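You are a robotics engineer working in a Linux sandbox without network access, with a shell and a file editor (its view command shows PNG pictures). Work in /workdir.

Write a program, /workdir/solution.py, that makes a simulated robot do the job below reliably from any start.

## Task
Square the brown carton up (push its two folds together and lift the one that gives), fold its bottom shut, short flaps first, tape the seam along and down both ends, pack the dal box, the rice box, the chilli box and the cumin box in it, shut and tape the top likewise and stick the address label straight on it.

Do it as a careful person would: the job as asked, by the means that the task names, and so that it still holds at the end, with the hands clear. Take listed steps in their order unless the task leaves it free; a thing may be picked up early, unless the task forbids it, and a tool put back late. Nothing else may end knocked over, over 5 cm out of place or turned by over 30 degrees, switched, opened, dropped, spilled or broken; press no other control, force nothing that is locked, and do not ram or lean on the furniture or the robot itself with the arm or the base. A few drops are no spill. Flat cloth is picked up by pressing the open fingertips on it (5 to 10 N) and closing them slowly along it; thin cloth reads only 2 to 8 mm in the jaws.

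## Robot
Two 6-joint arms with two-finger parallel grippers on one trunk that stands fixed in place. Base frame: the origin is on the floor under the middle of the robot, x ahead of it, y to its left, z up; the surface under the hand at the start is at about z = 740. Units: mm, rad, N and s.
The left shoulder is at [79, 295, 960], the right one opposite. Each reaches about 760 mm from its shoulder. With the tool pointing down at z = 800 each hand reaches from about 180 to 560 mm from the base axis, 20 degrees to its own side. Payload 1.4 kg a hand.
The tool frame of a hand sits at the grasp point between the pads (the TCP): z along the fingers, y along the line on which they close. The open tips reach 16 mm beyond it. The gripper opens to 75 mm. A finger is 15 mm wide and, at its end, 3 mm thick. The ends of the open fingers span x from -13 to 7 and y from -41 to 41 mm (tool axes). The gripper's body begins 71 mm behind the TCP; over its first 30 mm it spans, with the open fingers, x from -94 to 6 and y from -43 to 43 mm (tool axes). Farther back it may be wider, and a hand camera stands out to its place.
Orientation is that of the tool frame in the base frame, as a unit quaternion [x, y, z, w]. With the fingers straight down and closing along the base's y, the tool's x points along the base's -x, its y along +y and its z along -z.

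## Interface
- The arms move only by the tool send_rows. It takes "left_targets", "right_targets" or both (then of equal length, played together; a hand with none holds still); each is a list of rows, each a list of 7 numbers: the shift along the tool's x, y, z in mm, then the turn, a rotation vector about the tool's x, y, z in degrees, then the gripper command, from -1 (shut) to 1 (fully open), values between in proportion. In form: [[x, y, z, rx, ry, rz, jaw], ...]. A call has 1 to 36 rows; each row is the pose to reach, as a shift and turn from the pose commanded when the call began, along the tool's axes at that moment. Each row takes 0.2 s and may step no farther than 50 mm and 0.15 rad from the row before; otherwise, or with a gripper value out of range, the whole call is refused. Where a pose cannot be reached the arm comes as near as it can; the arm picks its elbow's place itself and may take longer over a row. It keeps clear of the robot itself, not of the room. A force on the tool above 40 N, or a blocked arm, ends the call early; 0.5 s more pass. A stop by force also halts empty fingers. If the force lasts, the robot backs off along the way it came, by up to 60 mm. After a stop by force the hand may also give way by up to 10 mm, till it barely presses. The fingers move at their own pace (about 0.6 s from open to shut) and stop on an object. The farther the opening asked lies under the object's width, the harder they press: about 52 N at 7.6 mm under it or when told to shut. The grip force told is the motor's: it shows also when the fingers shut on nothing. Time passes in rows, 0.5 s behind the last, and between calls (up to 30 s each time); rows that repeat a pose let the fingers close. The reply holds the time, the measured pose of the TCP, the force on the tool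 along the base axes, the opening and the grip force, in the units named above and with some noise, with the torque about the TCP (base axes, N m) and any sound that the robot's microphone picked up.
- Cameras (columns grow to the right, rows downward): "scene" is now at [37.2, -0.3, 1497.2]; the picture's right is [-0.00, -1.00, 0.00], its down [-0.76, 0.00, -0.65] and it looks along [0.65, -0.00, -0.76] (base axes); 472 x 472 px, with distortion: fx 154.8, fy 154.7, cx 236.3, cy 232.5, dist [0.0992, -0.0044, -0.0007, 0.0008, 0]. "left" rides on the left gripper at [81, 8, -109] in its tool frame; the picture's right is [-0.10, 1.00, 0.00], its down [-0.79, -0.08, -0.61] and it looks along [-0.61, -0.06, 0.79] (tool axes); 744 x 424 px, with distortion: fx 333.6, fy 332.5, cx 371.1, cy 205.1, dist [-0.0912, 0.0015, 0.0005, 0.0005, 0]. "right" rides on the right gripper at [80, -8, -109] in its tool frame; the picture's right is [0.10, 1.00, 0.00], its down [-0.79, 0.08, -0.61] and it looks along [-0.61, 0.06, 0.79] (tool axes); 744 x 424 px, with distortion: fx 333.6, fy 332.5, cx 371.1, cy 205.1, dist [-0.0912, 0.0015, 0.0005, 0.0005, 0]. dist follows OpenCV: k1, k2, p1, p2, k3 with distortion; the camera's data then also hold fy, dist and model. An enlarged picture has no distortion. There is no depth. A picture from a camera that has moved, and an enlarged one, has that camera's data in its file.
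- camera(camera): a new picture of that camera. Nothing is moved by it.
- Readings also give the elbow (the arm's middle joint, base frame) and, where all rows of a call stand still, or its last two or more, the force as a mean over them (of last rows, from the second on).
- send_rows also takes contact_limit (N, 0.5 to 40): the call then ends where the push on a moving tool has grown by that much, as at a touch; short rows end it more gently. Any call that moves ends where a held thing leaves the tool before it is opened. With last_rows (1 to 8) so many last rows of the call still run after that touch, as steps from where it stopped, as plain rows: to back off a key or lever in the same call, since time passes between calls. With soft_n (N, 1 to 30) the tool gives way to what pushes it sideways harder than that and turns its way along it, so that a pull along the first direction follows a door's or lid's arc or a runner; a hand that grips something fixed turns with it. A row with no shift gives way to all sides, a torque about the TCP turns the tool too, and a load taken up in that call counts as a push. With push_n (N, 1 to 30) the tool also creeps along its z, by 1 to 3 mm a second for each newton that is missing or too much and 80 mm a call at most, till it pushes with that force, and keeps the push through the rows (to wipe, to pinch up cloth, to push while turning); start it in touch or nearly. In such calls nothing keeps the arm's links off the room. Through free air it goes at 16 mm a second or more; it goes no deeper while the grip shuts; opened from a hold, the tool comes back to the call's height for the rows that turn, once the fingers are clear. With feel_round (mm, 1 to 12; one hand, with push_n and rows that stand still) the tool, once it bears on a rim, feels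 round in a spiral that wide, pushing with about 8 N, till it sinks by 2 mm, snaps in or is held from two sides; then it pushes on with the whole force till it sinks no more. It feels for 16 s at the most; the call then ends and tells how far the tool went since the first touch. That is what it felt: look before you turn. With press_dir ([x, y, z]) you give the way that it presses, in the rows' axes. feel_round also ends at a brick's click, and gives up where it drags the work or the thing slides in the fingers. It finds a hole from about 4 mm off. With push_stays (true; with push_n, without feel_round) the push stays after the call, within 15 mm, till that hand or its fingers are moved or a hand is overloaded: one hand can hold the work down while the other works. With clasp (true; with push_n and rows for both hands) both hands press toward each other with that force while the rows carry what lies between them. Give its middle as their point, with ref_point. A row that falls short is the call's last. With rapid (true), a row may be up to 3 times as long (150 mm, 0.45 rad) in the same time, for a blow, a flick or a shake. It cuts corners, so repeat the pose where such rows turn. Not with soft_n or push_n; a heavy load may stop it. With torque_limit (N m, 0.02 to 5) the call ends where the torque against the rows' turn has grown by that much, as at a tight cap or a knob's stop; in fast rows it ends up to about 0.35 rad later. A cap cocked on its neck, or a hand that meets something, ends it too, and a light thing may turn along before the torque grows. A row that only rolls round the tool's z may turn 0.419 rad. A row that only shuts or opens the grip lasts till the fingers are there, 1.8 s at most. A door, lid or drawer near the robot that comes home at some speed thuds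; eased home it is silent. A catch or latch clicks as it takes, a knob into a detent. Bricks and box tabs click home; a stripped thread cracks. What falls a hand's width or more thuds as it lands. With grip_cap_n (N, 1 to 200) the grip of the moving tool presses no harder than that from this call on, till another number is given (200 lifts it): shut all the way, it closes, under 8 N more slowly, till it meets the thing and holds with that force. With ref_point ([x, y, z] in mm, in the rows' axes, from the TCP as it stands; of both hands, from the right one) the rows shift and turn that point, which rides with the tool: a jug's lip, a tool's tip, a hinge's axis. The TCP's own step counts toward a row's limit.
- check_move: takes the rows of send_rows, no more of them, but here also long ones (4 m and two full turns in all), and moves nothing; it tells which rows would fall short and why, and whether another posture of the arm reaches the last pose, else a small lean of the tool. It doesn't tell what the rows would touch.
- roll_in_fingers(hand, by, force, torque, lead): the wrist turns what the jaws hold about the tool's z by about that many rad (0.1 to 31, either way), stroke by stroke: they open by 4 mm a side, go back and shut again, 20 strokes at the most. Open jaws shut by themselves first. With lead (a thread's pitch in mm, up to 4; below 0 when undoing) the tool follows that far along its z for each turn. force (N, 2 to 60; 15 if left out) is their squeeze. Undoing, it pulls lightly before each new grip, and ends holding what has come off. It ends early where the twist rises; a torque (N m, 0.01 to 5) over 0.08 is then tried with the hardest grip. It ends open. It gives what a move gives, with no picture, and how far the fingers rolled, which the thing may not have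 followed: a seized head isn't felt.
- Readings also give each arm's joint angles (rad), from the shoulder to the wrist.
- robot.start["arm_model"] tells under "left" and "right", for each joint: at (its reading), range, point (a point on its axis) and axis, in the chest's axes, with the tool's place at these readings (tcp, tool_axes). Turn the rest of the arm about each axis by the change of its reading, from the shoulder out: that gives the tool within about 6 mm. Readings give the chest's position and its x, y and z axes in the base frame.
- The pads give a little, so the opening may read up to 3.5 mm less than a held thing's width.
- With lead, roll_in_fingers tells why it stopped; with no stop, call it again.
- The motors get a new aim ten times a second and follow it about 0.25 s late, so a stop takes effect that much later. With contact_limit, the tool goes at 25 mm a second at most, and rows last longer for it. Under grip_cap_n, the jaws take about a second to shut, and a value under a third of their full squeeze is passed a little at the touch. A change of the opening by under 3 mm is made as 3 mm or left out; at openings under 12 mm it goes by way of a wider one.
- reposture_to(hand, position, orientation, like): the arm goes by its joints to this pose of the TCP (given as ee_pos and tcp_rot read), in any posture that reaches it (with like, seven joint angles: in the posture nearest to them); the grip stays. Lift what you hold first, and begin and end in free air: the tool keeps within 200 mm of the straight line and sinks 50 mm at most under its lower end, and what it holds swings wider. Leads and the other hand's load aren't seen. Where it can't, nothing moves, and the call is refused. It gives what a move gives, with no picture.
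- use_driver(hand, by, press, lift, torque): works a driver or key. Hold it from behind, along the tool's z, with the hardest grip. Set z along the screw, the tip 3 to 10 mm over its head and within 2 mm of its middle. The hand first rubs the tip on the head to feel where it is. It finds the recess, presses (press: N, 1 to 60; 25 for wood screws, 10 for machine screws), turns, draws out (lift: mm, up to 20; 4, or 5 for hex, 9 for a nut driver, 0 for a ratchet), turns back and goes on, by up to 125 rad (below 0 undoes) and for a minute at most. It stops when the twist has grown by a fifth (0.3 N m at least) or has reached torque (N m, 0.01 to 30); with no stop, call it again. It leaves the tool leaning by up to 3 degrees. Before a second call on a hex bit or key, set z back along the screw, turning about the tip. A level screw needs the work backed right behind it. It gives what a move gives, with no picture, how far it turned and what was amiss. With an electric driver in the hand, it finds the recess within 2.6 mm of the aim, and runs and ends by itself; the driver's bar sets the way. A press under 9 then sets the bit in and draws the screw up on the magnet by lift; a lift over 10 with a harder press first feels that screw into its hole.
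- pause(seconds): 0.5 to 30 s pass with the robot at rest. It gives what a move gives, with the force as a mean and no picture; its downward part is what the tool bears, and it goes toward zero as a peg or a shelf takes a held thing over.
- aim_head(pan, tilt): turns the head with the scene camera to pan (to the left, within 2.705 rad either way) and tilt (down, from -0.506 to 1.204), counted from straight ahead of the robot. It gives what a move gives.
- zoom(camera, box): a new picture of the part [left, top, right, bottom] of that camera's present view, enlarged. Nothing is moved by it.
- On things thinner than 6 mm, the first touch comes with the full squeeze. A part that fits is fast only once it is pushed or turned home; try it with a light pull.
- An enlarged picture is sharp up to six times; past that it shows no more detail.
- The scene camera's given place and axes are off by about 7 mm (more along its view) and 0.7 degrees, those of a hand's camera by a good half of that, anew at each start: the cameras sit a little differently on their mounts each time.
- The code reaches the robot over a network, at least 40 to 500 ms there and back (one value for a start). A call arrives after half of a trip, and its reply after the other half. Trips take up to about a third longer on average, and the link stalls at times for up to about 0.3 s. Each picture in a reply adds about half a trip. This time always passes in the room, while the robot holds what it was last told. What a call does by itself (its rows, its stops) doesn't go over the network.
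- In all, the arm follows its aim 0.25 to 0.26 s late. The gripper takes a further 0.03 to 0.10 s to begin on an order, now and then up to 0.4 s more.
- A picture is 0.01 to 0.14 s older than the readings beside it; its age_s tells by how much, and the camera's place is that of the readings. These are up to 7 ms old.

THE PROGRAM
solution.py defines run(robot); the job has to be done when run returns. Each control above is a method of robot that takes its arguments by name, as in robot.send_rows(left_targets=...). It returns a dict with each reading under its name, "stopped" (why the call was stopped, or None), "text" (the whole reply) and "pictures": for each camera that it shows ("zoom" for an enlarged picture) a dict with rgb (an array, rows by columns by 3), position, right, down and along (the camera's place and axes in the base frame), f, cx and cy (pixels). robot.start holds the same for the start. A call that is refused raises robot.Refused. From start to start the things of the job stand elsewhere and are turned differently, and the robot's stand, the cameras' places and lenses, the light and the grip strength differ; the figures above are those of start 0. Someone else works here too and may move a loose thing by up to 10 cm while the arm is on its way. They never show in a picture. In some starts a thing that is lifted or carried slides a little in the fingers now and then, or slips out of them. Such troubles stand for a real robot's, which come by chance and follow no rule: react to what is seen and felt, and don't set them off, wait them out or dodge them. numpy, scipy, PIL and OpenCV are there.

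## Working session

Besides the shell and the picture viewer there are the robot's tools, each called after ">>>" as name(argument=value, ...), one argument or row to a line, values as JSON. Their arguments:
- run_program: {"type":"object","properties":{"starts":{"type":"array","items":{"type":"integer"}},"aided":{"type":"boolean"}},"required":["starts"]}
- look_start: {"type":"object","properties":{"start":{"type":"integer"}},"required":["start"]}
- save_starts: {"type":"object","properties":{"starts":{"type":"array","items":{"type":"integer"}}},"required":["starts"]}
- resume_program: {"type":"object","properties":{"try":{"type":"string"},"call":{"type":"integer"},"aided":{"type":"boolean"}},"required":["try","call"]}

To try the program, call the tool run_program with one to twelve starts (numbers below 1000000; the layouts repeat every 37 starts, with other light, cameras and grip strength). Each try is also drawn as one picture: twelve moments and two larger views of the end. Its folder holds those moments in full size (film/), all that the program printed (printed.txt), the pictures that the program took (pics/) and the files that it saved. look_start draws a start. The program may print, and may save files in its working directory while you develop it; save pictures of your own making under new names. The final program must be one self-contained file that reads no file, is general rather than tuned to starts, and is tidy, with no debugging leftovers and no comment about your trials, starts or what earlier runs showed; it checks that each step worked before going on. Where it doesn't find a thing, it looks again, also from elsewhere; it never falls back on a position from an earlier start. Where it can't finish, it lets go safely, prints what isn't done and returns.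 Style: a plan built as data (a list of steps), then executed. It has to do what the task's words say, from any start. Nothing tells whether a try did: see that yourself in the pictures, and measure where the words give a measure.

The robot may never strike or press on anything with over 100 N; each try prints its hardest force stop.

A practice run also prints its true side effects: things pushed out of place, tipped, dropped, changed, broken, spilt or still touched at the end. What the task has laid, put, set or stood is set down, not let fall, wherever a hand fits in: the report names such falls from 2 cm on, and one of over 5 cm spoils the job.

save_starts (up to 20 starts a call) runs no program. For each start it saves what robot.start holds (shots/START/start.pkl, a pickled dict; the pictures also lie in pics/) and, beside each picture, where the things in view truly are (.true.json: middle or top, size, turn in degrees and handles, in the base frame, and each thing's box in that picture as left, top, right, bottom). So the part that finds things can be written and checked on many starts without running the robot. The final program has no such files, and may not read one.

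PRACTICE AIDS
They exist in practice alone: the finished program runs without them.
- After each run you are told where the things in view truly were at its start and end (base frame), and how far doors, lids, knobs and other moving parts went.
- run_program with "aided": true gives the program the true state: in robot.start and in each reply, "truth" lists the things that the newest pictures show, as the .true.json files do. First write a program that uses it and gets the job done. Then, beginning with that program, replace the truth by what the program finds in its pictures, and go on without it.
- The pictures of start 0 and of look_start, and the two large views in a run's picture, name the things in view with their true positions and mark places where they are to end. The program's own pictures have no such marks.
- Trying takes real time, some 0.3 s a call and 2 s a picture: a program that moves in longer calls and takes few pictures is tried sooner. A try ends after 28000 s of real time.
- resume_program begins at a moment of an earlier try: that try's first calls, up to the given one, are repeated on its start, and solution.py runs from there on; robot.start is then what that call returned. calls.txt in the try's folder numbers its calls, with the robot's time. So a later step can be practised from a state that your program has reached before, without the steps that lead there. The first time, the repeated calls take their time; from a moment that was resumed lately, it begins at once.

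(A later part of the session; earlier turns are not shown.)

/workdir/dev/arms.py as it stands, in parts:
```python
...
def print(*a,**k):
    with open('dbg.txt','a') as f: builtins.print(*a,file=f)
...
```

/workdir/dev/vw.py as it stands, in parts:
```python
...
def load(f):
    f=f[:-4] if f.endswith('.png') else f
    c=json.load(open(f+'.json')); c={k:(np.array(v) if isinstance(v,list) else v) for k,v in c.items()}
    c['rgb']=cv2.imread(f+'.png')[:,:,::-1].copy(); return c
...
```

```bash
cd /workdir/dev; cat arms.py; for f in e10 e11 e12 e13; do echo "#### $f"; cat $f.py; done
```

```text
import cv2, json, pickle, time
def look_pose(eye,target,up=(0,0,1),h='right'):
    """tool pose that puts the hand camera at eye, looking at target (picture upside down)"""
    s=SIDE[h]
    Ct=np.array([[-0.10*s,1,0],[-0.79,-0.08*s,-0.61],[-0.61,-0.06*s,0.79]]).T
    u,_,vt=np.linalg.svd(Ct); Ct=u@vt
    a=unit(np.array(target,float)-eye); d=unit(np.array(up,float)-a*(np.array(up,float)@a))
    R=np.column_stack([np.cross(d,a),d,a])@Ct.T
    return np.array(eye,float)-R@[80.5,8*s,-109],R
class Arms:
    def __init__(s,robot):
        s.r=robot; s.last=robot.start; s.cmd={}
        for h in SIDE: s.sync(h)
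        s.jaw={h:(1.0 if robot.start[h+'_grip_force']<2 and robot.start[h+'_finger_gap']>70 else -1.0) for h in SIDE}
        s.mem={}
        if robot.start['time']>0: s.restore()
    def key(s): return tuple(np.round(np.r_[s.last['left_ee_pos'],s.last['right_ee_pos']]))
    def save(s):
        with open('state.pkl','ab') as f: pickle.dump((s.last['time'],s.key(),s.cmd,s.jaw,s.mem),f)
    def restore(s):
        import glob; best=None
        for fn in sorted(glob.glob('/workdir/runs/*/state.pkl'))[::-1]:
            with open(fn,'rb') as f:
                while True:
                    try: e=pickle.load(f)
                    except EOFError: break
                    if -0.01<s.last['time']-e[0]<4 and np.abs(np.array(e[1])-s.key()).max()<3 and (best is None or e[0]>best[0]): best=e
        print('restored',best and best[0],s.last['time'])
        if best: s.cmd,s.jaw,s.mem=best[2:]
    def pose(s,h): return np.array(s.last[h+'_ee_pos']),Rq(s.last[h+'_tcp_rot'])
    def sync(s,h): s.cmd[h]=s.pose(h)
    def F(s,h): return np.array(s.last[h+'_contact_force'])
    def path(s,wps,step=40,rstep=0.13,hold=0,**kw):
        rows={h:[] for h in SIDE if any(h in w for w in wps)}
        cur={h:s.cmd[h] for h in rows}; jaw=dict(s.jaw)
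        for w in wps:
            n=1
            for h in rows:
                if h in w:
                    p,R=w[h][:2]; p0,R0=cur[h]
                    n=max(n,int(np.ceil(np.linalg.norm(np.array(p)-p0)/step-1e-6)),int(np.ceil(Rot.from_matrix(R0.T@R).magnitude()/rstep-1e-6)))
            for h in rows:
                p0,R0=cur[h]; p,R,*j=w.get(h,cur[h]); p=np.array(p,float)
                if j: jaw[h]=j[0]
                rv=Rot.from_matrix(R0.T@R).as_rotvec()
                for i in range(1,n+1): rows[h].append((p0+(p-p0)*i/n,R0@Rot.from_rotvec(rv*i/n).as_matrix(),jaw[h]))
                cur[h]=(p,R)
        for h in rows:
            rows[h]+=[rows[h][-1]]*hold
            ms=[ik(h,r[0],r[1]) for r in rows[h]]; k=int(np.argmin([m[1] for m in ms]))
            if ms[k][1]<0: print('  !! unreachable',h,k,len(ms),rows[h][k][0].round(0),ms[k][0].round(2),round(ms[k][1],2))
        N=len(next(iter(rows.values())))
        for k in range(0,N,36):
            a={}
            for h in rows:
                p0,R0=s.cmd[h]
                a[h+'_targets']=[[float(v) for v in (*(R0.T@(p-p0)),*Rot.from_matrix(R0.T@R).as_rotvec(degrees=True),j)] for p,R,j in rows[h][k:k+36]]
                e=rows[h][k:k+36][-1]; s.cmd[h]=e[:2]; s.jaw[h]=e[2]
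            s.last=s.r.send_rows(**a,**kw)
            with open('log.jsonl','a') as f: f.write(json.dumps({h:dict(qc=list(ik(h,*s.cmd[h])[0]),q=list(q6(s.last[h+'_joint angles'])),F=s.last[h+'_contact_force'],M=s.last[h+'_wrist_torque'],stop=s.last['stopped']) for h in SIDE})+'\n')
            extra=[l for l in s.last['text'].split('\n') if not l.startswith(('time','left_','right_','chest','head pan','left joints','right joints'))]
            if extra or s.last['stopped']: print('  ##',s.last['stopped'],extra)
            if s.last['stopped'] or any('out of reach' in l for l in extra):
                for h in rows: s.sync(h)
                break
        s.save()
        return s.last
    def go(s,tg,**kw): return s.path([tg],**kw)
    def repo(s,h,p,R):
        q,m=ik(h,p,R)
        if m<0: print('  !! repo unreachable',h,np.round(p),q.round(2),m)
        s.last=s.r.reposture_to(hand=h,position=[float(v) for v in p],orientation=[float(v) for v in Rot.from_matrix(R).as_quat()],like=[float(v) for v in np.insert(q,2,0)])
        s.cmd[h]=(np.array(p,float),R); s.save()
    def rep(s,tag=''):
        o=[]
        for h in SIDE:
            p,R=s.pose(h); pc,Rc=s.cmd[h]
            o.append('%s p%s e%s r%s F%s g%.1f/%.0f'%(h[0],p.round(0),(p-pc).round(1),Rot.from_matrix(R@Rc.T).as_rotvec(degrees=True).round(1),s.F(h).round(1),s.last[h+'_finger_gap'],s.last[h+'_grip_force']))
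        print('%s t=%.0f'%(tag,s.last['time']),' | '.join(o))
    def pic(s,cam): return s.r.camera(camera=cam)['pictures'][cam]
    def zoom(s,cam,box): return s.r.zoom(camera=cam,box=[int(b) for b in box])['pictures']['zoom']
def camR(c): return np.array([c['right'],c['down'],c['along']]).T
def proj(c,P):
    X=(np.atleast_2d(P)-c['position'])@camR(c); x,y=X[:,0]/X[:,2],X[:,1]/X[:,2]; r2=x*x+y*y; k=c.get('dist',np.zeros(5))
    g=1+k[0]*r2+k[1]*r2*r2
    return np.column_stack([c['f']*(x*g+2*k[2]*x*y+k[3]*(r2+2*x*x))+c['cx'],c.get('fy',c['f'])*(y*g+k[2]*(r2+2*y*y)+2*k[3]*x*y)+c['cy']])
def zoom_at(A,c,P,half,cam='scene'):
    u=proj(c,P)[0]; H,W=c['rgb'].shape[:2]; w=half*c['f']/np.linalg.norm(np.array(P)-c['position']); hh=w*H/W
    return A.zoom(cam,[max(0,u[0]-w),max(0,u[1]-hh),min(W,u[0]+w),min(H,u[1]+hh)])
np.set_printoptions(suppress=True,linewidth=200)
def T(A,name,key=None):
    for t in A.last.get('truth',[]):
        if t['name']==name: return t if key is None else t.get(key)
def carton_state(A,tag='',box=None,cam=True):
    if box is not None: r=A.r.zoom(camera='scene',box=box)
    else: r=A.r.camera(camera='scene')
    o=[]
    for t in r.get('truth',[]):
        n=t['name']
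        if n.startswith('brown'):
            n=''.join(w[0] for w in n.split()[2:]) or 'C'
            o.append('%s:%s'%(n,t['now']) if 'now' in t else '%s:%s/%s/%s'%(n,t.get('centre',t.get('top')),t.get('yaw'),t.get('tilt')))
    print('   ',tag,' '.join(o)); A.truth=r.get('truth',[])
    return r
def tipped(tip,R,ext=16): return np.array(tip,float)-R@[-3,0,ext],R

def jac(h,q):
    p,R=fk(h,q); J=np.zeros((6,6))
    for i in range(6):
        d=np.zeros(6); d[i]=1e-5; p2,R2=fk(h,q+d); J[:3,i]=(p2-p)/1e-5/1000; J[3:,i]=Rot.from_matrix(R2@R.T).as_rotvec()/1e-5
    return J
KP=np.array([80,80,80,10,10,10.])
def forced(h,p,R,F,at=None):
    """command that leaves the tool at (p,R) while it pushes with F"""
    q,_=ik(h,p,R); F=np.array(F,float); M=np.zeros(3) if at is None else np.cross((np.array(at)-p)/1000,F)
    return fk(h,q+jac(h,q).T@np.r_[F,M]/KP)
def tstate(A):
    o=[]
    for t in A.last.get('truth',[]):
        n=t['name']
        if n.startswith('brown') and not n.endswith('inside'):
            n=''.join(w[0] for w in n.split()[2:]) or 'C'
            o.append('%s:%s'%(n,t['now']) if 'now' in t else '%s:%s/%s/%s'%(n,t.get('centre'),t.get('yaw'),t.get('tilt')))
    return ' '.join(sorted(o))
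import builtins
def print(*a,**k):
    with open('dbg.txt','a') as f: builtins.print(*a,file=f)
def hand_pts(gap=0,h='right'):
    P=[]
    for z,x0,t in ((16,-6,3),(0,-22,5),(-20,-42,13),(-40,-65,25),(-50,-94,28),(-65,-94,28)):
        for x in np.linspace(x0,7,4):
            for s in (1,-1): P+=[[x,s*(gap/2+t),z],[x,s*gap/2,z]]
    P+=[[x,y,z] for x in np.linspace(-94,6,5) for y in (-43,-20,20,43) for z in (-70,-88)]
    P+=[[-44+30*np.cos(a),30*np.sin(a),z] for a in np.arange(0,6.28,0.785) for z in (-110,-140,-170,-195)]
    P+=[[x,8*SIDE[h]+y,z] for x in (65,95) for y in(-12,12) for z in (-105,-132)]+[[30,0,-120]]
    return np.array(P,float)
def box_dist(P,c,size,yaw):
    Q=np.abs((P-c)@rot([0,0,1],yaw))-np.array(size)/2
    return (np.linalg.norm(np.maximum(Q,0),axis=1)+np.minimum(Q.max(1),0)).min()
def truth_of(s):
    th={}
    for cc in ['scene','right','left']:
        for t in json.load(open('/workdir/shots/%d/pics/000_%s.true.json'%(s,cc)))['things']: th[t['name']]=t
    return th
Z=np.array([0,0,1.])
def gun_truth(A):
    t=T(A,'red tape gun'); return None if t is None else (t['centre'],t['yaw'],t['tilt'])
def gun_axes(yaw):
    u=np.array([np.cos(yaw),np.sin(yaw),0]); return u,np.cross(u,Z)
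def gunpose(d,alpha,roller,ug=-55):
    a=np.radians(alpha)
    u=-np.sin(a)*d-np.cos(a)*Z; v=np.cos(a)*d-np.sin(a)*Z; w=np.cross(v,u)
    return np.array(roller,float)+(ug-141)*u+(17-50)*v-6*w,frame(-w,x=u)
def box_at(c,P,half):
    u=proj(c,P)[0]; w=half*c['f']/np.linalg.norm(np.array(P)-c['position'])
    return [int(v) for v in (max(0,u[0]-w),max(0,u[1]-w),min(472,u[0]+w),min(472,u[1]+w))]
def loaded(h,p,R,loads):
    q,_=ik(h,p,R); w=np.zeros(6)
    for F,at in loads: w+=np.r_[F,np.cross((np.array(at)-p)/1000,F)]
    return fk(h,q+jac(h,q).T@w/KP)
def gun_cmd(d,al,P,F=(0,0,0)):
    p,R=gunpose(d,al,P); return loaded('right',p,R,[(np.array([0,0,3.8]),p+R@[60,0,-6]),(np.array(F,float),P)])
def cstate(A):
    o={}
    for t in A.last.get('truth',[]):
        n=t['name']
        if n.startswith('brown'):
            n=''.join(w[0] for w in n.split()[2:]) or 'C'
            o[n]=t['now'] if 'now' in t else (t.get('centre',t.get('top')),t.get('yaw'),t.get('tilt'))
    return ' '.join('%s:%s'%(k,str(o[k]).replace('.0','').replace(' ','')) for k in ('C','i','lw','rw','bw','lbf','rbf','fbf','bbf','ltf','rtf','ftf','btf') if k in o)
def st(A,tag): A.rep(tag); print('     ',cstate(A))
def push(h,tip,R,F=(0,0,0),jaw=None):
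    p,R=tipped(tip,R); c=loaded(h,p,R,[(np.array(F,float),np.array(tip,float))])
    return c if jaw is None else (*c,jaw)
D=np.radians
def hv(psi): return np.array([np.cos(psi),np.sin(psi),0.])
def cframe(A):
    t=T(A,'brown carton'); return np.array(t['centre'],float),D(t['yaw']+180)
def spit(C,psi,roll,F,out=0,tilt=4,jaw=0.9,w=0.5,dl=(0,0,0)):
    """three-point clasp about the long axis through C"""
    e=hv(psi); f=hv(psi-np.pi/2); z=unit(e-Z*np.tan(D(tilt)))
    R=rot(z,D(roll))@frame(z,x=f)
    Rl=frame(unit(-e+0.35*f-0.55*Z),x=-f)
    return {'right':push('right',C-e*(122+out),R,e*F+Z*w,jaw),'left':push('left',C+e*(122+out)+dl,Rl,-e*F+Z*w,-1)}
def yawed(a,pitch=0): return rot(Z,a)@rot([0,1,0],-pitch)@DOWN
def movebox(A,name,to,yaw_to,h='left'):
    t=T(A,name); c=np.array(t['centre'],float); a=(D(t['yaw'])+np.pi/2)%np.pi-np.pi/2; b=a+(D(yaw_to)-a+np.pi/2)%np.pi-np.pi/2
    z=740+t['size'][2]-15; P=lambda p,dz=0:np.array([p[0],p[1],z+dz])
    A.path([{h:(P(c,100),yawed(a),1)},{h:(P(c),yawed(a))}],hold=1); A.go({h:(P(c),yawed(a),-1)},hold=3,grip_cap_n=15)
    A.path([{h:(P(c,85),yawed(a))},{h:(P(to,85),yawed(b))},{h:(P(to,2),yawed(b))}],hold=1); A.path([{h:(P(to,2),yawed(b),1)}]*3+[{h:(P(to,120),yawed(b))}],grip_cap_n=200)
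def cframe(A,lying=True):
    t=T(A,'brown carton inside'); psi=D(t['yaw']+180)
    return np.array(t['top'],float)+lying*44.5*hv(psi-np.pi/2),psi
def tip(A,h):
    p,R=A.pose(h); return p+R@[-3,0,16]
def walls(A):
    o=[]
    for h,n in (('left','brown carton left wall'),('right','brown carton right wall')):
        t=T(A,n)
        if t: o.append('%s tip-wall %s'%(h[0],(tip(A,h)-t['centre']).round(0)))
    t=T(A,'brown carton'); print('      ',*o,t and (t['yaw'],t['tilt']),T(A,'brown carton left wall','now'))
def spit(C,psi,roll,F,out=0,tilt=4,jaw=0.9,w=0.5,ljaw=-1,ll=(0.2,0.25)):
    e=hv(psi); f=hv(psi-np.pi/2); z=unit(e-Z*np.tan(D(tilt))); zl=unit(-e+ll[0]*f-ll[1]*Z)
    R=rot(z,D(roll))@frame(z,x=f); Rl=rot(zl,-D(roll+70))@frame(zl,x=f)
    return {'right':push('right',C-e*(122+out),R,e*F+Z*w,jaw),'left':push('left',C+e*(122+out),Rl,-e*F+Z*w,ljaw)}
def spit(C,psi,roll,F,out=0,lean=((0.07,0.1),(0.07,0.1)),jaw=(-1,0.9),w=0.5):
    e=hv(psi); f=hv(psi-np.pi/2); o={}
    for (h,s),l,j in zip(SIDE.items(),lean,jaw):
        z=unit(-s*e+l[0]*f-l[1]*Z); R=rot(z,-s*D(roll))@frame(z,x=f)
        o[h]=push(h,C+s*e*(122+out),R,-s*e*F+Z*w,j)
    return o
def shortf(C,psi,zh,ang,r=60,lift=0,F=0,fw=0.3,jaw=-1,hs=SIDE):
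    e=hv(psi); f=hv(psi-np.pi/2); o={}; a=D(ang); pit=D(np.interp(ang,[0,60,90,150],[12,15,25,65]))
    for h in hs:
        s=SIDE[h]; u=-s*e*np.sin(a)+Z*np.cos(a); n=s*e*np.cos(a)+Z*np.sin(a)
        z=unit(-s*e*np.cos(pit)-Z*np.sin(pit)+fw*f)
        o[h]=push(h,C*[1,1,0]+s*e*118+Z*zh+u*r+n*(6+lift),frame(z,y=s*f),-n*F,jaw)
    return o
def longf(C,psi,zh,ang,r=65,lift=0,F=0,s0=0,jaw=-1,hs=SIDE,lean=0.12):
    e=hv(psi); f=hv(psi-np.pi/2); o={}; a=D(ang)
    for h in hs:
        s=SIDE[h]; u=s*f*np.sin(a)+Z*np.cos(a); n=-s*f*np.cos(a)+Z*np.sin(a)
        z=unit(-s*e-lean*n+0.15*f*np.sin(a)-0.05*Z)
        o[h]=push(h,C*[1,1,0]-s*f*83+s*e*s0+Z*zh+u*r+n*(14+lift),frame(z,x=-n),-n*F,jaw)
    return o
def holdf(C,psi,zh,s,F,gap=50,pit=20,dx=0,fw=0.15):
    e=hv(psi); f=hv(psi-np.pi/2); z=unit(-e*np.cos(D(pit))-Z*np.sin(D(pit))+fw*f); R=frame(z,y=f-z*(f@z)); R=frame(z,y=np.cross(z,-Z))
    P=C*[1,1,0]+e*s+f*dx+Z*zh; p=P-R@[7,0,16]
    return {'left':(*loaded('left',p,R,[(-Z*F,P)]),gap/37.5-1)}
def swing(A,tg,**kw):
    q0={h:ik(h,*A.cmd[h])[0] for h in tg}; q1={h:ik(h,*tg[h][:2])[0] for h in tg}
    n=int(np.ceil(max(np.abs(q1[h]-q0[h]).max() for h in tg)/0.1))+1
    return A.path([{h:(*fk(h,q0[h]+(q1[h]-q0[h])*k/n),*tg[h][2:]) for h in tg} for k in range(1,n+1)],**kw)
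def gun_true(A):
    """true roller place, alpha and lean from the aid"""
    from scipy.optimize import least_squares
    t=T(A,'red tape gun')
    if t is None or 'handles' not in t: return None
    p,R=A.pose('right'); u0,w0=R[:,0],-R[:,2]; G0=np.column_stack([u0,np.cross(u0,w0),w0]); c=np.array(t['centre'],float)
    def f(x):
        G=Rot.from_rotvec(x).as_matrix()@G0
        return np.r_[G@HND-(t['handles'][0]-c),1.5*(np.degrees(np.arccos(G[2,2]))-t['tilt']),(G[:2,0]@[-np.sin(D(t['yaw'])),np.cos(D(t['yaw']))])*90,x*2]
    x=least_squares(f,np.zeros(3)).x; G=Rot.from_rotvec(x).as_matrix()@G0
    return c+G@[141,50,0],np.degrees(x),p+G0@[196,33,6]
HND=np.array([-93.5,17,0.])
def gst(A,tag,C,d):
    g=gun_true(A); f=np.cross(d,Z); loc=lambda P:np.array([(P-C)@d,(P-C)@f,P[2]]).round(0)
    st(A,tag)
    if g: print('      roller true',loc(g[0]),'read',loc(g[2]),'rot err',g[1].round(1))
#### e10
def run(robot):
    A=Arms(robot); robot.aim_head(pan=0,tilt=0.95)
    A.go({'left':(np.array([330,330,960.]),DOWN),'right':(np.array([330,-300,960.]),DOWN)}); c=A.pic('scene'); r=A.r.zoom(camera='scene',box=box_at(c,[450,0,800],330)); A.last=r
    t=T(A,'brown carton inside'); Rz=rot([0,0,1],np.radians(t['yaw']+90)); C=np.array(t['top'])*[1,1,0]+Rz@[44.5,0,0]; print(C,t)
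    movebox(A,'rice box',(480,520),90)
    W=lambda y,z,x=0:C+Rz@[x,y,z]
    lean=lambda a,f=15:Rz@rot([0,1,0],D(-f))@rot([1,0,0],D(a))@DOWN
    A.go({'left':(*tipped(W(135,820),lean(-40)),-1),'right':(*tipped(W(-310,820),lean(35)),-1)},hold=2)
    BOX=box_at(c,W(0,850),280); A.mem['BOX']=BOX
    A.go({'left':tipped(W(135,736),lean(-40)),'right':tipped(W(-310,736),lean(35))},step=15,hold=2); A.rep()
    z0={h:736+A.pose(h)[0][2]-A.cmd[h][0][2] for h in SIDE}; print(z0)
    def cmd(th,out=0,P=None):
        if P is None: P=np.interp(th,[9,15,25,40,60,90],[20,15,10,5,2,1])
        s=np.interp(th,[15,100],[0,10]); t=D(th); r=170
        Q=W(-120-s-r*np.cos(t)-out,z0['right']+r*np.sin(t)); L=W(121-s,z0['left']+np.interp(th,[40,80],[0,8])); u=unit(L-Q)
        return {'left':push('left',L,lean(-np.interp(th,[15,80],[40,50])),-P*u*[1,1,0]-[0,0,np.interp(th,[30,50],[3,0])]),'right':push('right',Q,lean(np.interp(th,[2,60],[35,50])),u*P)}
    A.path([cmd(2,15,0),cmd(2,0,3)],step=6,hold=1); A.go(cmd(2),step=12); st(A,'pushed')
    th0=2
    for th in (11,26,59,101):
        A.path([cmd(a) for a in range(th0+3,th+1,3)],hold=1); th0=th; st(A,'th%d'%th)
    A.zoom('scene',BOX)
    A.path([{**cmd(101),'left':tipped(W(170,770),lean(-50))},{**cmd(101),'left':tipped(W(260,900),lean(-40))}])
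    def top(th,r,F,sh):
        return {'right':push('right',W(-130-sh-r*np.cos(D(th)),744+r*np.sin(D(th))),lean(np.interp(th,[101,135],[50,25])),[0,0,-F])}
    for th in (110,125,135):
        A.path([top(a,168,np.interp(a,[101,120],[0,4]),0) for a in range(th0+3,th+1,3)],hold=1); th0=th; st(A,'th%d'%th)
    A.zoom('scene',BOX)
    A.path([top(a,190,0,0) for a in range(135,80,-5)]+[top(80,230,0,0)],hold=2); st(A,'off'); A.zoom('scene',BOX)
#### e11
def run(robot):
    A=Arms(robot); BOX=A.mem['BOX']; C,psi=np.array([446,97,0.]),D(79); P=lambda z,dy=0:C*[1,1,0]+[0,dy,z]
    L=((0.7,0.4),(0.07,0.2)); r0=60
    s=spit(P(900),psi,r0,0,50,L); A.repo('right',*s['right'][:2]); A.repo('left',*s['left'][:2]); A.go(s); A.go(spit(P(830),psi,r0,0,40,L))
    A.path([spit(P(830),psi,r0,0,10,L),spit(P(830),psi,r0,2,0,L)],step=8,hold=1)
    C,psi=np.array([470,0,0.]),D(90); L=((0.4,0.3),(0.12,0.12))
    A.go(spit(P(830),psi,r0,3,0,L,w=0),step=12,hold=1); A.zoom('scene',BOX); A.rep('moved'); walls(A); print(cstate(A)); L=((0.12,0.09),(0.12,0.09))
    A.go(spit(P(830),psi,25,0,15,L,w=0),step=12,hold=1); A.zoom('scene',BOX); A.rep('free'); walls(A); print(cstate(A))
    A.go(spit(P(832),psi,25,0,5,L,w=0),step=8,hold=1)
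    A.go(spit(P(832),psi,25,10,0,L),step=8,hold=1); A.rep('clasp'); walls(A)
    A.go(spit(P(920),psi,25,10,0,L),step=12,hold=1); A.rep('up'); walls(A)
    for r in (28,35,50,70,90,115):
        A.go(spit(P(920),psi,r,10,0,L),step=12,rstep=0.08,hold=1); A.rep('r%d'%r); walls(A)
        if r in (50,115): A.zoom('scene',BOX)
#### e12
def run(robot):
    A=Arms(robot); A.mem['BOX']=BOX=box_at(A.pic('scene'),[470,0,900],260); C,psi=np.array([470,0,0.]),D(90); P=lambda z,dx=0:C*[1,1,0]+[dx,0,z]
    L=((0.12,0.09),(0.06,0.06))
    def sp(z,F,out=0,w=0.5,dx=8):
        a,b=spit(P(z,dx),psi,115,F,out,L,w=w),spit(P(z,-dx),psi,115,F,out,L,w=w); return {'left':a['left'],'right':b['right']}
    A.zoom('scene',BOX); A.go(sp(900,10),step=8,hold=1); st(A,'sq')
    A.go(sp(872,10,w=0),step=6,hold=1); st(A,'down'); A.path([sp(872,0,w=0),sp(872,0,25,w=0)],step=8,hold=1); st(A,'free'); A.zoom('scene',BOX)
    A.go(shortf(C,psi,931,0,60,25))
    a0=0
    for a1 in (60,90,120,150):
        A.path([shortf(C,psi,931,a) for a in range(a0,a1+1,10)],step=15,hold=1); st(A,'f%d'%a1); A.zoom('scene',BOX)
        a0=max(0,a1-80); A.path([shortf(C,psi,931,a) for a in range(a1,a0-1,-10)],step=15,hold=2); st(A,'back')
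    A.zoom('scene',BOX)
#### e13
def run(robot):
    A=Arms(robot); BOX=A.mem['BOX']; C,psi=np.array([476,5,0.]),D(90); A.zoom('scene',BOX)
    A.path([shortf(C-[10,0,0],psi,929,a,F=np.interp(a,[90,130],[0,4])) for a in range(70,161,10)],step=15,hold=1); st(A,'f160')
    A.path([shortf(C-[10,0,0],psi,929,a) for a in range(150,39,-10)],step=20,hold=2); st(A,'back')
    A.go(shortf(C,psi,929,10,60,50)); A.go({**longf(C,psi,929,0,lift=25,s0=150,lean=-0.3,hs=['right']),**longf(C,psi,929,0,lift=25,s0=150,lean=0.4,hs=['left'])}); A.go({**longf(C,psi,929,0,lift=22,s0=20,lean=-0.05,hs=['right']),**longf(C,psi,929,0,lift=25,s0=20,lean=0.2,hs=['left'])}); A.go(longf(C,psi,929,0,lift=12,s0=0),hold=1); st(A,'ready'); A.zoom('scene',BOX)
    A.go(longf(C,psi,929,0),step=8); a0=0
    for a1 in (20,45,70,90):
        A.path([longf(C,psi,929,a,F=np.interp(a,[0,15],[0,4])) for a in range(a0+5,a1+1,5)],step=15,hold=1); st(A,'l%d'%a1); A.zoom('scene',BOX); a0=a1
```

```bash
cd /workdir/dev; for f in e14 e16 e19 e20; do echo "#### $f"; cat $f.py; done; cat mk.sh show.sh mont.py dry.py vw.py
```

```text
#### e14
def run(robot):
    A=Arms(robot); BOX=A.mem['BOX']; C,psi=np.array([481,-5,0.]),D(83); A.zoom('scene',BOX)
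    for F in (7,10):
        A.go(longf(C,psi,929,90,F=F,lean=0.25),step=10,hold=2); st(A,'F%d'%F)
    A.zoom('scene',BOX)
    A.go(holdf(C,psi,931,45,9,0,dx=-22),step=10,hold=1); st(A,'h0')
    A.go(holdf(C,psi,931,45,10,44,dx=0),step=4,hold=2); st(A,'h1')
    A.go({**holdf(C,psi,931,45,14,44),**longf(C,psi,929,90,lift=30,hs=['right'])},step=10,hold=2); st(A,'h2'); A.zoom('scene',BOX)
    A.go({'right':(np.array([420,-300,960.]),yawed(0,0.5),0.5)}); st(A,'away'); A.zoom('scene',BOX)
    G=np.array([477,-354,769.]); u,v=gun_axes(D(3)); H=G-80*u+17*v; R=frame(-Z,x=-u)
    A.path([{'right':(H+[0,0,120],R,0.5)},{'right':(H+[0,0,60],R)}]); A.go({'right':(H+[0,0,-6],R)},step=15,hold=2); A.go({'right':(H+[0,0,-6],R,-1)},hold=3); A.rep('shut')
    A.go({'right':(H+[0,0,30],R)},step=15); u,v=gun_axes(D(-75)); R=frame(-Z,x=-u); H=np.array([400,-330,769.])
    A.go({'right':(H+[0,0,30],R)}); A.go({'right':(H+[0,0,-6],R)},step=10,hold=2);A.go({'right':(H+[0,0,-6],R,0.5)},hold=2);A.go({'right':(H+[0,0,90],R)})
    A.last=robot.zoom(camera='scene',box=box_at(A.pic('scene'),H,260)); print(gun_truth(A))
    A.go({'right':(H+[0,0,91],R)}); A.mem['G']=gun_truth(A); A.save()
#### e16
def run(robot):
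    A=Arms(robot); BOX=A.mem['BOX']; C,psi=np.array([497,0,0.]),D(80); d=hv(psi); f=np.cross(d,Z); off=np.zeros(3)
    g=lambda s,z,al,F=(0,0,0):{'right':gun_cmd(d,al,C+d*s+Z*z+off,F)}
    A.go({'right':(A.cmd['right'][0]+[0,0,40],A.cmd['right'][1])}); swing(A,g(-250,900,0)); A.go(g(-165,890,0),hold=2); A.zoom('scene',BOX); gst(A,'near',C,d)
    t=gun_true(A)
    if t: off+=C-165*d+890*Z-t[0]
    A.go(g(-165,890,0),hold=2); gst(A,'near2',C,d)
    A.go(g(-134,890,0),step=6,hold=1); A.go(g(-134,890,0,5*d),step=6,hold=2); gst(A,'wall',C,d)
    A.go(g(-134,925,0,5*d),step=6,hold=1); gst(A,'up',C,d)
    A.go(g(-134,948,0,4*d),step=4,hold=1); gst(A,'up2',C,d)
    A.go(g(-105,944,0),step=6,hold=1); gst(A,'over',C,d)
    A.go(g(-105,941,5,-8*Z),step=6,hold=1); gst(A,'top',C,d)
    A.go(g(-30,941,5,-8*Z),step=8,hold=1); gst(A,'mid',C,d); A.zoom('scene',BOX)
    A.go(g(-30,990,5),step=8,hold=1); gst(A,'lift',C,d); A.zoom('scene',BOX)
#### e19
def run(robot):
    A=Arms(robot); BOX=A.mem['BOX']; C,psi=np.array([496,35,0.]),D(77); d=hv(psi); f=np.cross(d,Z); off=np.array([-5,5,8.])
    g=lambda s,z,al,F=(0,0,0),t=0:{'right':gun_cmd(d,al,C+d*s+f*t+Z*z+off,F)}
    A.zoom('scene',BOX); A.go(g(-75,1000,15)); A.go(g(-75,960,15),hold=1); s=-75
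    for F,t in ((4,0),(6,0),(8,0),(11,0),(6,0),(3,0),(1,0)):
        A.go(g(s,941,15,-F*Z,t=t),step=6,hold=1); s+=18; A.go(g(s,941,15,-F*Z,t=t),step=6,hold=1); gst(A,'F%.1f'%F,C,d)
    for al in (-10,-30,-45):
        A.go(g(s,941,al,-6*Z),rstep=0.07,hold=1); gst(A,'al%d'%al,C,d)
    A.go(g(s,1060,-10),step=20); A.go(g(-300,1060,0)); A.zoom('scene',BOX); st(A,'end')
#### e20
def run(robot):
    A=Arms(robot); BOX=A.mem['BOX']; C=np.array([496,35,929.]); A.zoom('scene',BOX)
    def tw(P,a,F,jaw=1):
        R=rot(Z,D(a))@DOWN; return {'left':push('left',P,R,-Z*F,jaw)}
    swing(A,{'left':(*tipped(C+[-40,70,30],yawed(0,0.4)),1)})
    # drag by one fingertip first: friction test
    R=yawed(D(-30),0.5); P=C+[-10,10,0]
    A.go({'left':(*tipped(P+20*Z,R),-1)}); A.go({'left':push('left',P,R,-6*Z)},step=8,hold=1); st(A,'on')
    P=P+[-70,40,0]; A.go({'left':push('left',P,R,-6*Z)},step=10,hold=2); st(A,'drag'); A.go({'left':(*tipped(P+20*Z,R),1)})
    C=np.array(T(A,'brown carton inside')['top'])*[1,1,0]+929*Z
    A.go(tw(C+12*Z,30,0)); A.go(tw(C,30,8),step=8,hold=1); st(A,'on')
    for a in (0,-45,-90):
        A.go(tw(C,a,8),rstep=0.08,hold=1); st(A,'a%d'%a)
    A.zoom('scene',BOX)
#!/bin/bash
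cat /workdir/dev/kin.py /workdir/dev/arms.py "$@" > /workdir/solution.py
#!/bin/bash
cd /workdir; d=$(ls -d runs/* | tail -1); echo $d; cat $d/dbg.txt; grep -A12 Traceback $d/printed.txt; python3 dev/mont.py v/a.png ${1:-3} ${2:-1} $(ls $d/pics/*.png | tail -${3:-3})
import sys,cv2,numpy as np
# mont.py out cols scale files...
out=sys.argv[1]; cols=int(sys.argv[2]); sc=float(sys.argv[3]); fs=sys.argv[4:]
ims=[cv2.resize(cv2.imread(f),None,fx=sc,fy=sc,interpolation=cv2.INTER_CUBIC if sc>1 else cv2.INTER_AREA) for f in fs]
H=max(i.shape[0] for i in ims); W=max(i.shape[1] for i in ims)
rows=(len(ims)+cols-1)//cols
M=np.zeros((rows*H,cols*W,3),np.uint8)
for k,(i,f) in enumerate(zip(ims,fs)):
    i=i.copy(); cv2.putText(i,f.split('/')[-1][:-4],(3,14),0,0.45,(0,255,255),1)
    M[k//cols*H:k//cols*H+i.shape[0],k%cols*W:k%cols*W+i.shape[1]]=i
cv2.imwrite(out,M)
"""dry.py run_dir call : runs solution.py against a kinematic stand-in from that moment"""
import sys,pickle,os,builtins,numpy as np,re
g={}; exec(open('/workdir/solution.py').read(),g); Rot=g['Rot']; g['print']=lambda *a,**k:builtins.print(*a) if '!!' in str(a[0]) else None
run,call=sys.argv[1],int(sys.argv[2]); t=[float(l.split()[1]) for l in open('/workdir/runs/%s/calls.txt'%run) if l.split()[0]==str(call)][0]
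best=None
for r in [run]+sorted(os.listdir('/workdir/runs'))[::-1]:
    fn='/workdir/runs/%s/state.pkl'%r
    if best or not os.path.exists(fn): continue
    f=open(fn,'rb')
    while True:
        try: e=pickle.load(f)
        except EOFError: break
        if -0.06<t-e[0]<4: best=e
class Fake:
    class Refused(Exception): pass
    def __init__(s): s.c=dict(best[2]); s.t=t; s.start=s.rd()
    def rd(s):
        o={'time':s.t,'stopped':None,'text':'','truth':[]}
        for h,(p,R) in s.c.items():
            o.update({h+'_ee_pos':list(p),h+'_tcp_rot':Rot.from_matrix(R).as_quat(),h+'_contact_force':[0,0,0],h+'_wrist_torque':[0,0,0],h+'_finger_gap':22,h+'_grip_force':0,h+'_joint angles':[0.]*7})
        o['pictures']={k:dict(position=np.array([37,0,1497.]),right=[0,-1,0],down=[-.76,0,-.65],along=[.65,0,-.76],f=155,cx=236,cy=232,rgb=np.zeros((472,472,3),np.uint8)) for k in ('scene','left','right','zoom')}
        return o
    def send_rows(s,**k):
        for h in ('left','right'):
            if h+'_targets' in k:
                r=np.array(k[h+'_targets']); p,R=s.c[h]; s.c[h]=(p+R@r[-1,:3],R@Rot.from_rotvec(r[-1,3:6],degrees=True).as_matrix()); n=len(r)
        s.t+=n*.2+.5; return s.rd()
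    def reposture_to(s,hand,position,orientation,like=None): s.c[hand]=(np.array(position),Rot.from_quat(orientation).as_matrix()); return s.rd()
    def __getattr__(s,n): return lambda **k:s.rd()
def restore(s): s.cmd,s.jaw,s.mem=dict(best[2]),dict(best[3]),dict(best[4])
g['Arms'].restore=restore; os.makedirs('/tmp/dry',exist_ok=True); os.chdir('/tmp/dry'); F=Fake(); g['run'](F); print('dry ok',round(F.t-t),'s')
import sys; sys.path.insert(0,'/workdir/dev')
exec(open('/workdir/dev/kin.py').read()); exec(open('/workdir/dev/arms.py').read())
def load(f):
    f=f[:-4] if f.endswith('.png') else f
    c=json.load(open(f+'.json')); c={k:(np.array(v) if isinstance(v,list) else v) for k,v in c.items()}
    c['rgb']=cv2.imread(f+'.png')[:,:,::-1].copy(); return c
def ortho(c,O,U,V,ur,vr,s=2,grid=20):
    us=np.arange(ur[0],ur[1],1/s); vs=np.arange(vr[0],vr[1],1/s)
    P=np.array(O,float)+us[None,:,None]*np.array(U,float)+vs[:,None,None]*np.array(V,float)
    m=proj(c,P.reshape(-1,3)).reshape(len(vs),len(us),2).astype(np.float32)
    im=cv2.remap(c['rgb'],m[...,0],m[...,1],cv2.INTER_CUBIC)[:,:,::-1].copy()
    if grid:
        o=im.copy()
        for u in range(int(np.ceil(ur[0]/grid))*grid,int(ur[1]),grid):
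            x=int((u-ur[0])*s); cv2.line(o,(x,0),(x,im.shape[0]),(255,255,0),1); cv2.putText(im,str(u),(x+1,10),0,0.33,(0,255,255),1)
        for v in range(int(np.ceil(vr[0]/grid))*grid,int(vr[1]),grid):
            y=int((v-vr[0])*s); cv2.line(o,(0,y),(im.shape[1],y),(255,255,0),1); cv2.putText(im,str(v),(0,y-1),0,0.33,(0,255,255),1)
        im=cv2.addWeighted(im,0.8,o,0.2,0)
    return im
def ray(c,u):
    u=np.atleast_2d(np.array(u,float)); k=c.get('dist',np.zeros(5))
    K=np.array([[c['f'],0,c['cx']],[0,c.get('fy',c['f']),c['cy']],[0,0,1]])
    x=cv2.undistortPoints(u.reshape(-1,1,2),K,k).reshape(-1,2)
    d=np.column_stack([x,np.ones(len(x))])@camR(c).T
    return d/np.linalg.norm(d,axis=1)[:,None]
def onz(c,u,z):
    d=ray(c,u); return c['position']+d*((z-c['position'][2])/d[:,2])[:,None]
```

View /workdir/start0/pics/000_scene.png

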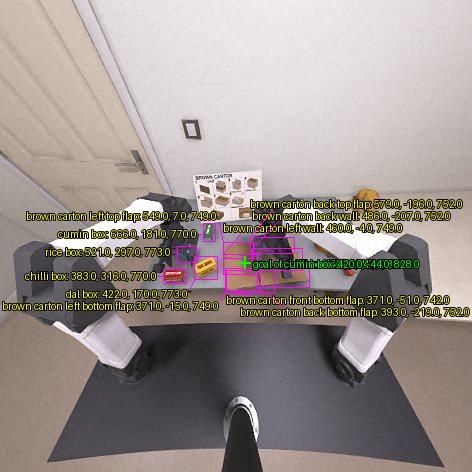

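```bash
cd /workdir; ls runs | tail -15; ls runs/045_start16 runs/045_start16/pics | head -60; cat shots/16/pics/000_scene.true.json | python3 -c "
import json,sys
for t in json.load(sys.stdin)['things']: print(t)"; tail -5 runs/045_start16/calls.txt; ls v pics
```

```text
032_start16
033_start16
034_start16
035_start16
036_start16
037_start16
038_start16
039_start16
040_start16
041_start16
042_start16
043_start16
044_start16
045_start16
046_start16
runs/045_start16:
calls.txt
dbg.txt
film
film.png
log.jsonl
pics
printed.txt
solution.py
state.pkl

runs/045_start16/pics:
202_zoom.json
202_zoom.png
226_zoom.json
226_zoom.png
{'name': 'dal box', 'centre': [372.0, 427.0, 773.0], 'size': [100.0, 50.0, 66.0], 'yaw': 86.0, 'tilt': 0, 'foot_top_z': [740.0, 806.0], 'box': [120, 270, 159, 299]}
{'name': 'brown carton inside', 'top': [401.0, 131.0, 828.0], 'size': [228.0, 158.0], 'yaw': -102.0}
{'name': 'rice box', 'centre': [542.0, 328.0, 773.0], 'size': [100.0, 50.0, 66.0], 'yaw': 105.0, 'tilt': 0, 'foot_top_z': [740.0, 806.0], 'box': [169, 241, 197, 262]}
{'name': 'chilli box', 'centre': [669.0, 252.0, 770.0], 'size': [85.0, 45.0, 60.0], 'yaw': -30.0, 'tilt': 0, 'foot_top_z': [740.0, 800.0], 'box': [199, 221, 220, 244]}
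{'name': 'cumin box', 'centre': [648.0, 404.0, 770.0], 'size': [85.0, 45.0, 60.0], 'yaw': -69.0, 'tilt': 0, 'foot_top_z': [740.0, 800.0], 'box': [165, 221, 187, 240]}
{'name': 'address label', 'centre': [752.0, -316.0, 815.0], 'size': [76.0, 114.0, 0.0], 'yaw': -53.0, 'tilt': 0, 'foot_top_z': [814.0, 816.0], 'box': [328, 218, 362, 239]}
{'name': 'brown carton back bottom flap', 'centre': [319.0, -26.0, 752.0], 'handles': [[277.0, -57.0, 752.0]], 'moves': 'turns', 'axis': [-0.2, -0.98, 0.0], 'pivot': [362.0, -35.0, 752.0], 'now': 0.0, 'shut_open': [90.0, 0.0], 'box': [226, 299, 302, 354]}
{'name': 'brown carton back wall', 'centre': [411.0, -45.0, 752.0], 'moves': 'turns', 'axis': [-0.98, 0.2, 0.0], 'pivot': [387.0, -162.0, 750.0], 'now': 178.0, 'shut_open': [90.0, 0.0], 'box': [234, 276, 308, 327]}
{'name': 'brown carton left bottom flap', 'centre': [364.0, 174.0, 749.0], 'handles': [[325.0, 154.0, 750.0]], 'moves': 'turns', 'axis': [-0.2, -0.98, 0.03], 'pivot': [406.0, 166.0, 749.0], 'now': 0.0, 'shut_open': [90.0, 0.0], 'box': [182, 283, 234, 321]}
{'name': 'brown carton front bottom flap', 'centre': [353.0, 141.0, 742.0], 'handles': [[327.0, 186.0, 742.0]], 'moves': 'turns', 'axis': [0.2, 0.98, 0.0], 'pivot': [396.0, 132.0, 742.0], 'now': 0.0, 'shut_open': [90.0, 0.0], 'box': [181, 299, 243, 332]}
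{'name': 'brown carton left wall', 'centre': [452.0, 156.0, 749.0], 'moves': 'turns', 'axis': [-0.98, 0.2, 0.0], 'pivot': [435.0, 73.0, 750.0], 'now': 2.0, 'shut_open': [90.0, 0.0], 'box': [194, 264, 244, 298]}
{'name': 'brown carton back top flap', 'centre': [503.0, -63.0, 752.0], 'handles': [[537.0, -70.0, 752.0]], 'moves': 'turns', 'axis': [0.2, 0.98, 0.0], 'pivot': [461.0, -55.0, 752.0], 'now': 0.0, 'shut_open': [90.0, 0.0], 'box': [245, 267, 311, 299]}
{'name': 'brown carton left top flap', 'centre': [540.0, 138.0, 749.0], 'handles': [[574.0, 131.0, 749.0]], 'moves': 'turns', 'axis': [0.2, 0.98, -0.03], 'pivot': [498.0, 147.0, 749.0], 'now': 0.0, 'shut_open': [90.0, 0.0], 'box': [206, 249, 251, 277]}
{'name': 'brown carton front top flap', 'centre': [537.0, 103.0, 742.0], 'handles': [[571.0, 96.0, 742.0]], 'moves': 'turns', 'axis': [-0.2, -0.98, 0.0], 'pivot': [495.0, 112.0, 742.0], 'now': 0.0, 'shut_open': [90.0, 0.0], 'box': [218, 249, 251, 276]}
{'name': 'red tape gun', 'centre': [477.0, -354.0, 769.0], 'size': [307.0, 125.0, 58.0], 'yaw': 3.0, 'tilt': 0, 'foot_top_z': [740.0, 798.0], 'handles': [[384.0, -376.0, 769.0]], 'box': [339, 285, 390, 348]}
171 338.0 s send_rows
172 339.9 s send_rows
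173 343.9 s send_rows
174 346.4 s send_rows
175 346.8 s zoom
pics:

v:
a.png
b.png
```

```bash
cd /workdir; ls runs/046_start16/pics; cat runs/046_start16/dbg.txt | cut -c1-330; python3 dev/mont.py v/a.png 2 1.3 runs/046_start16/pics/*zoom.png runs/045_start16/pics/226_zoom.png; grep -l leaflet runs/*/printed.txt | head; ls runs/00*/pics | head -60
```

```text
228_zoom.json
228_zoom.png
241_zoom.json
241_zoom.png
restored 346.4 346.4
on t=354 l p[474.  54. 946.] e[13.7 -6.5 32.1] r[-3.1 -5.4  0.2] F[-0.4 -0.2  9.5] g0.0/39 | r p[ 424. -286. 1266.] e[  5.8   1.4 -30.8] r[-1.4  6.5 -0.3] F[ 0.   0.  -4.1] g21.8/50
      C:([414,55,876],-103,90) i:([498,35,921],-103,None) lw:89.4 rw:89.4 bw:90.6 lbf:90 rbf:90 fbf:90.2 bbf:90.2 ftf:0.1
drag t=357 l p[418.  83. 946.] e[ 28.  -17.5  27.1] r[-5.  -7.3  0.2] F[ 1.8 -1.4  6.1] g0.0/39 | r p[ 424. -286. 1266.] e[  5.8   1.4 -30.9] r[-1.4  6.5 -0.1] F[ 0.4  0.6 -3. ] g21.8/49
      C:([360,82,875],-103,88) i:([443,63,923],-103,None) lw:89.4 rw:89.4 bw:90.6 lbf:90 rbf:90 fbf:90.2 bbf:90.2 ftf:8.2
  !! unreachable left 8 9 [446.  95. 957.] [0.41 0.85 0.71 1.58 1.57 0.93] -0.04
  !! unreachable left 0 6 [447.  96. 950.] [0.41 0.85 0.74 1.56 1.58 0.93] -0.03
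on t=364 l p[444.  97. 944.] e[-2.8 -3.2 22.7] r[-2.  -2.9 -1.6] F[ 0.5 -1.3  9.2] g74.5/0 | r p[ 424. -286. 1266.] e[  5.8   1.4 -31. ] r[-1.4  6.6 -0.3] F[ 0.  -0.2 -4. ] g21.8/50
      C:([364,118,876],-104,90) i:([448,97,921],-104,None) lw:89.4 rw:89.4 bw:90.6 lbf:90 rbf:90 fbf:90.2 bbf:90.2 ftf:1.7
  !! unreachable left 6 8 [449.  98. 922.] [0.44 0.98 0.61 1.58 1.58 0.44] -0.04
a0 t=366 l p[434.  94. 945.] e[-15.3  -4.5  22.7] r[-1.9  0.  -1. ] F[-5.8 -0.4  7.2] g74.5/0 | r p[ 424. -286. 1266.] e[  5.8   1.4 -31.1] r[-1.4  6.6 -0.3] F[ 0.8  0.7 -4.6] g21.8/50
      C:([369,117,876],-104,90) i:([453,96,921],-104,None) lw:89.4 rw:89.4 bw:90.6 lbf:90 rbf:90 fbf:90.2 bbf:90.2 ftf:-1.7
  !! unreachable left 5 11 [449.  97. 922.] [0.48 1.03 0.53 1.62 1.57 0.01] -0.08
a-45 t=369 l p[440. 103. 945.] e[-8.6  6.3 22.9] r[ 0.3 -1.7 -0.3] F[-1.4  0.4  9.2] g74.5/0 | r p[ 424. -285. 1266.] e[  6.1   1.5 -31.3] r[-1.4  6.6 -0.3] F[-0.1  1.1 -4.7] g21.8/50
      C:([399,125,876],-109,90) i:([481,96,921],-109,None) lw:89.4 rw:89.4 bw:90.6 lbf:90 rbf:90 fbf:90.2 bbf:90.2 ftf:-2.6
  !! unreachable left 0 11 [448.  96. 922.] [ 0.51  1.    0.58  1.59  1.56 -0.35] -0.06
a-90 t=373 l p[445. 113. 945.] e[-0.1 16.4 23.9] r[ 2.7 -3.6 -0.3] F[-1.   1.3  7.6] g74.5/0 | r p[ 424. -285. 1266.] e[  6.    1.5 -31.3] r[-1.4  6.6 -0.1] F[ 0.1  0.3 -2.8] g21.8/50
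      C:([412,119,876],-115,90) i:([491,83,921],-115,None) lw:89.4 rw:89.4 bw:90.6 lbf:90 rbf:90 fbf:90.2 bbf:90.2 ftf:-2.6
runs/002_start1/pics:
000_left.json
000_left.png
000_right.json
000_right.png
000_scene.json
000_scene.png

runs/004_start0/pics:
000_left.json
000_left.png
000_right.json
000_right.png
000_scene.json
000_scene.png
003_scene.json
003_scene.png
004_zoom.json
004_zoom.png
005_zoom.json
005_zoom.png
006_zoom.json
006_zoom.png
007_zoom.json
007_zoom.png
008_zoom.json
008_zoom.png

runs/005_start0/pics:
000_left.json
000_left.png
000_right.json
000_right.png
000_scene.json
000_scene.png
003_right.json
003_right.png
004_zoom.json
004_zoom.png
006_right.json
006_right.png
007_zoom.json
007_zoom.png
010_right.json
010_right.png
011_zoom.json
011_zoom.png
013_right.json
013_right.png
014_zoom.json
014_zoom.png
016_right.json
016_right.png
017_zoom.json
017_zoom.png
020_right.json
020_right.png
021_zoom.json
021_zoom.png
023_left.json
```

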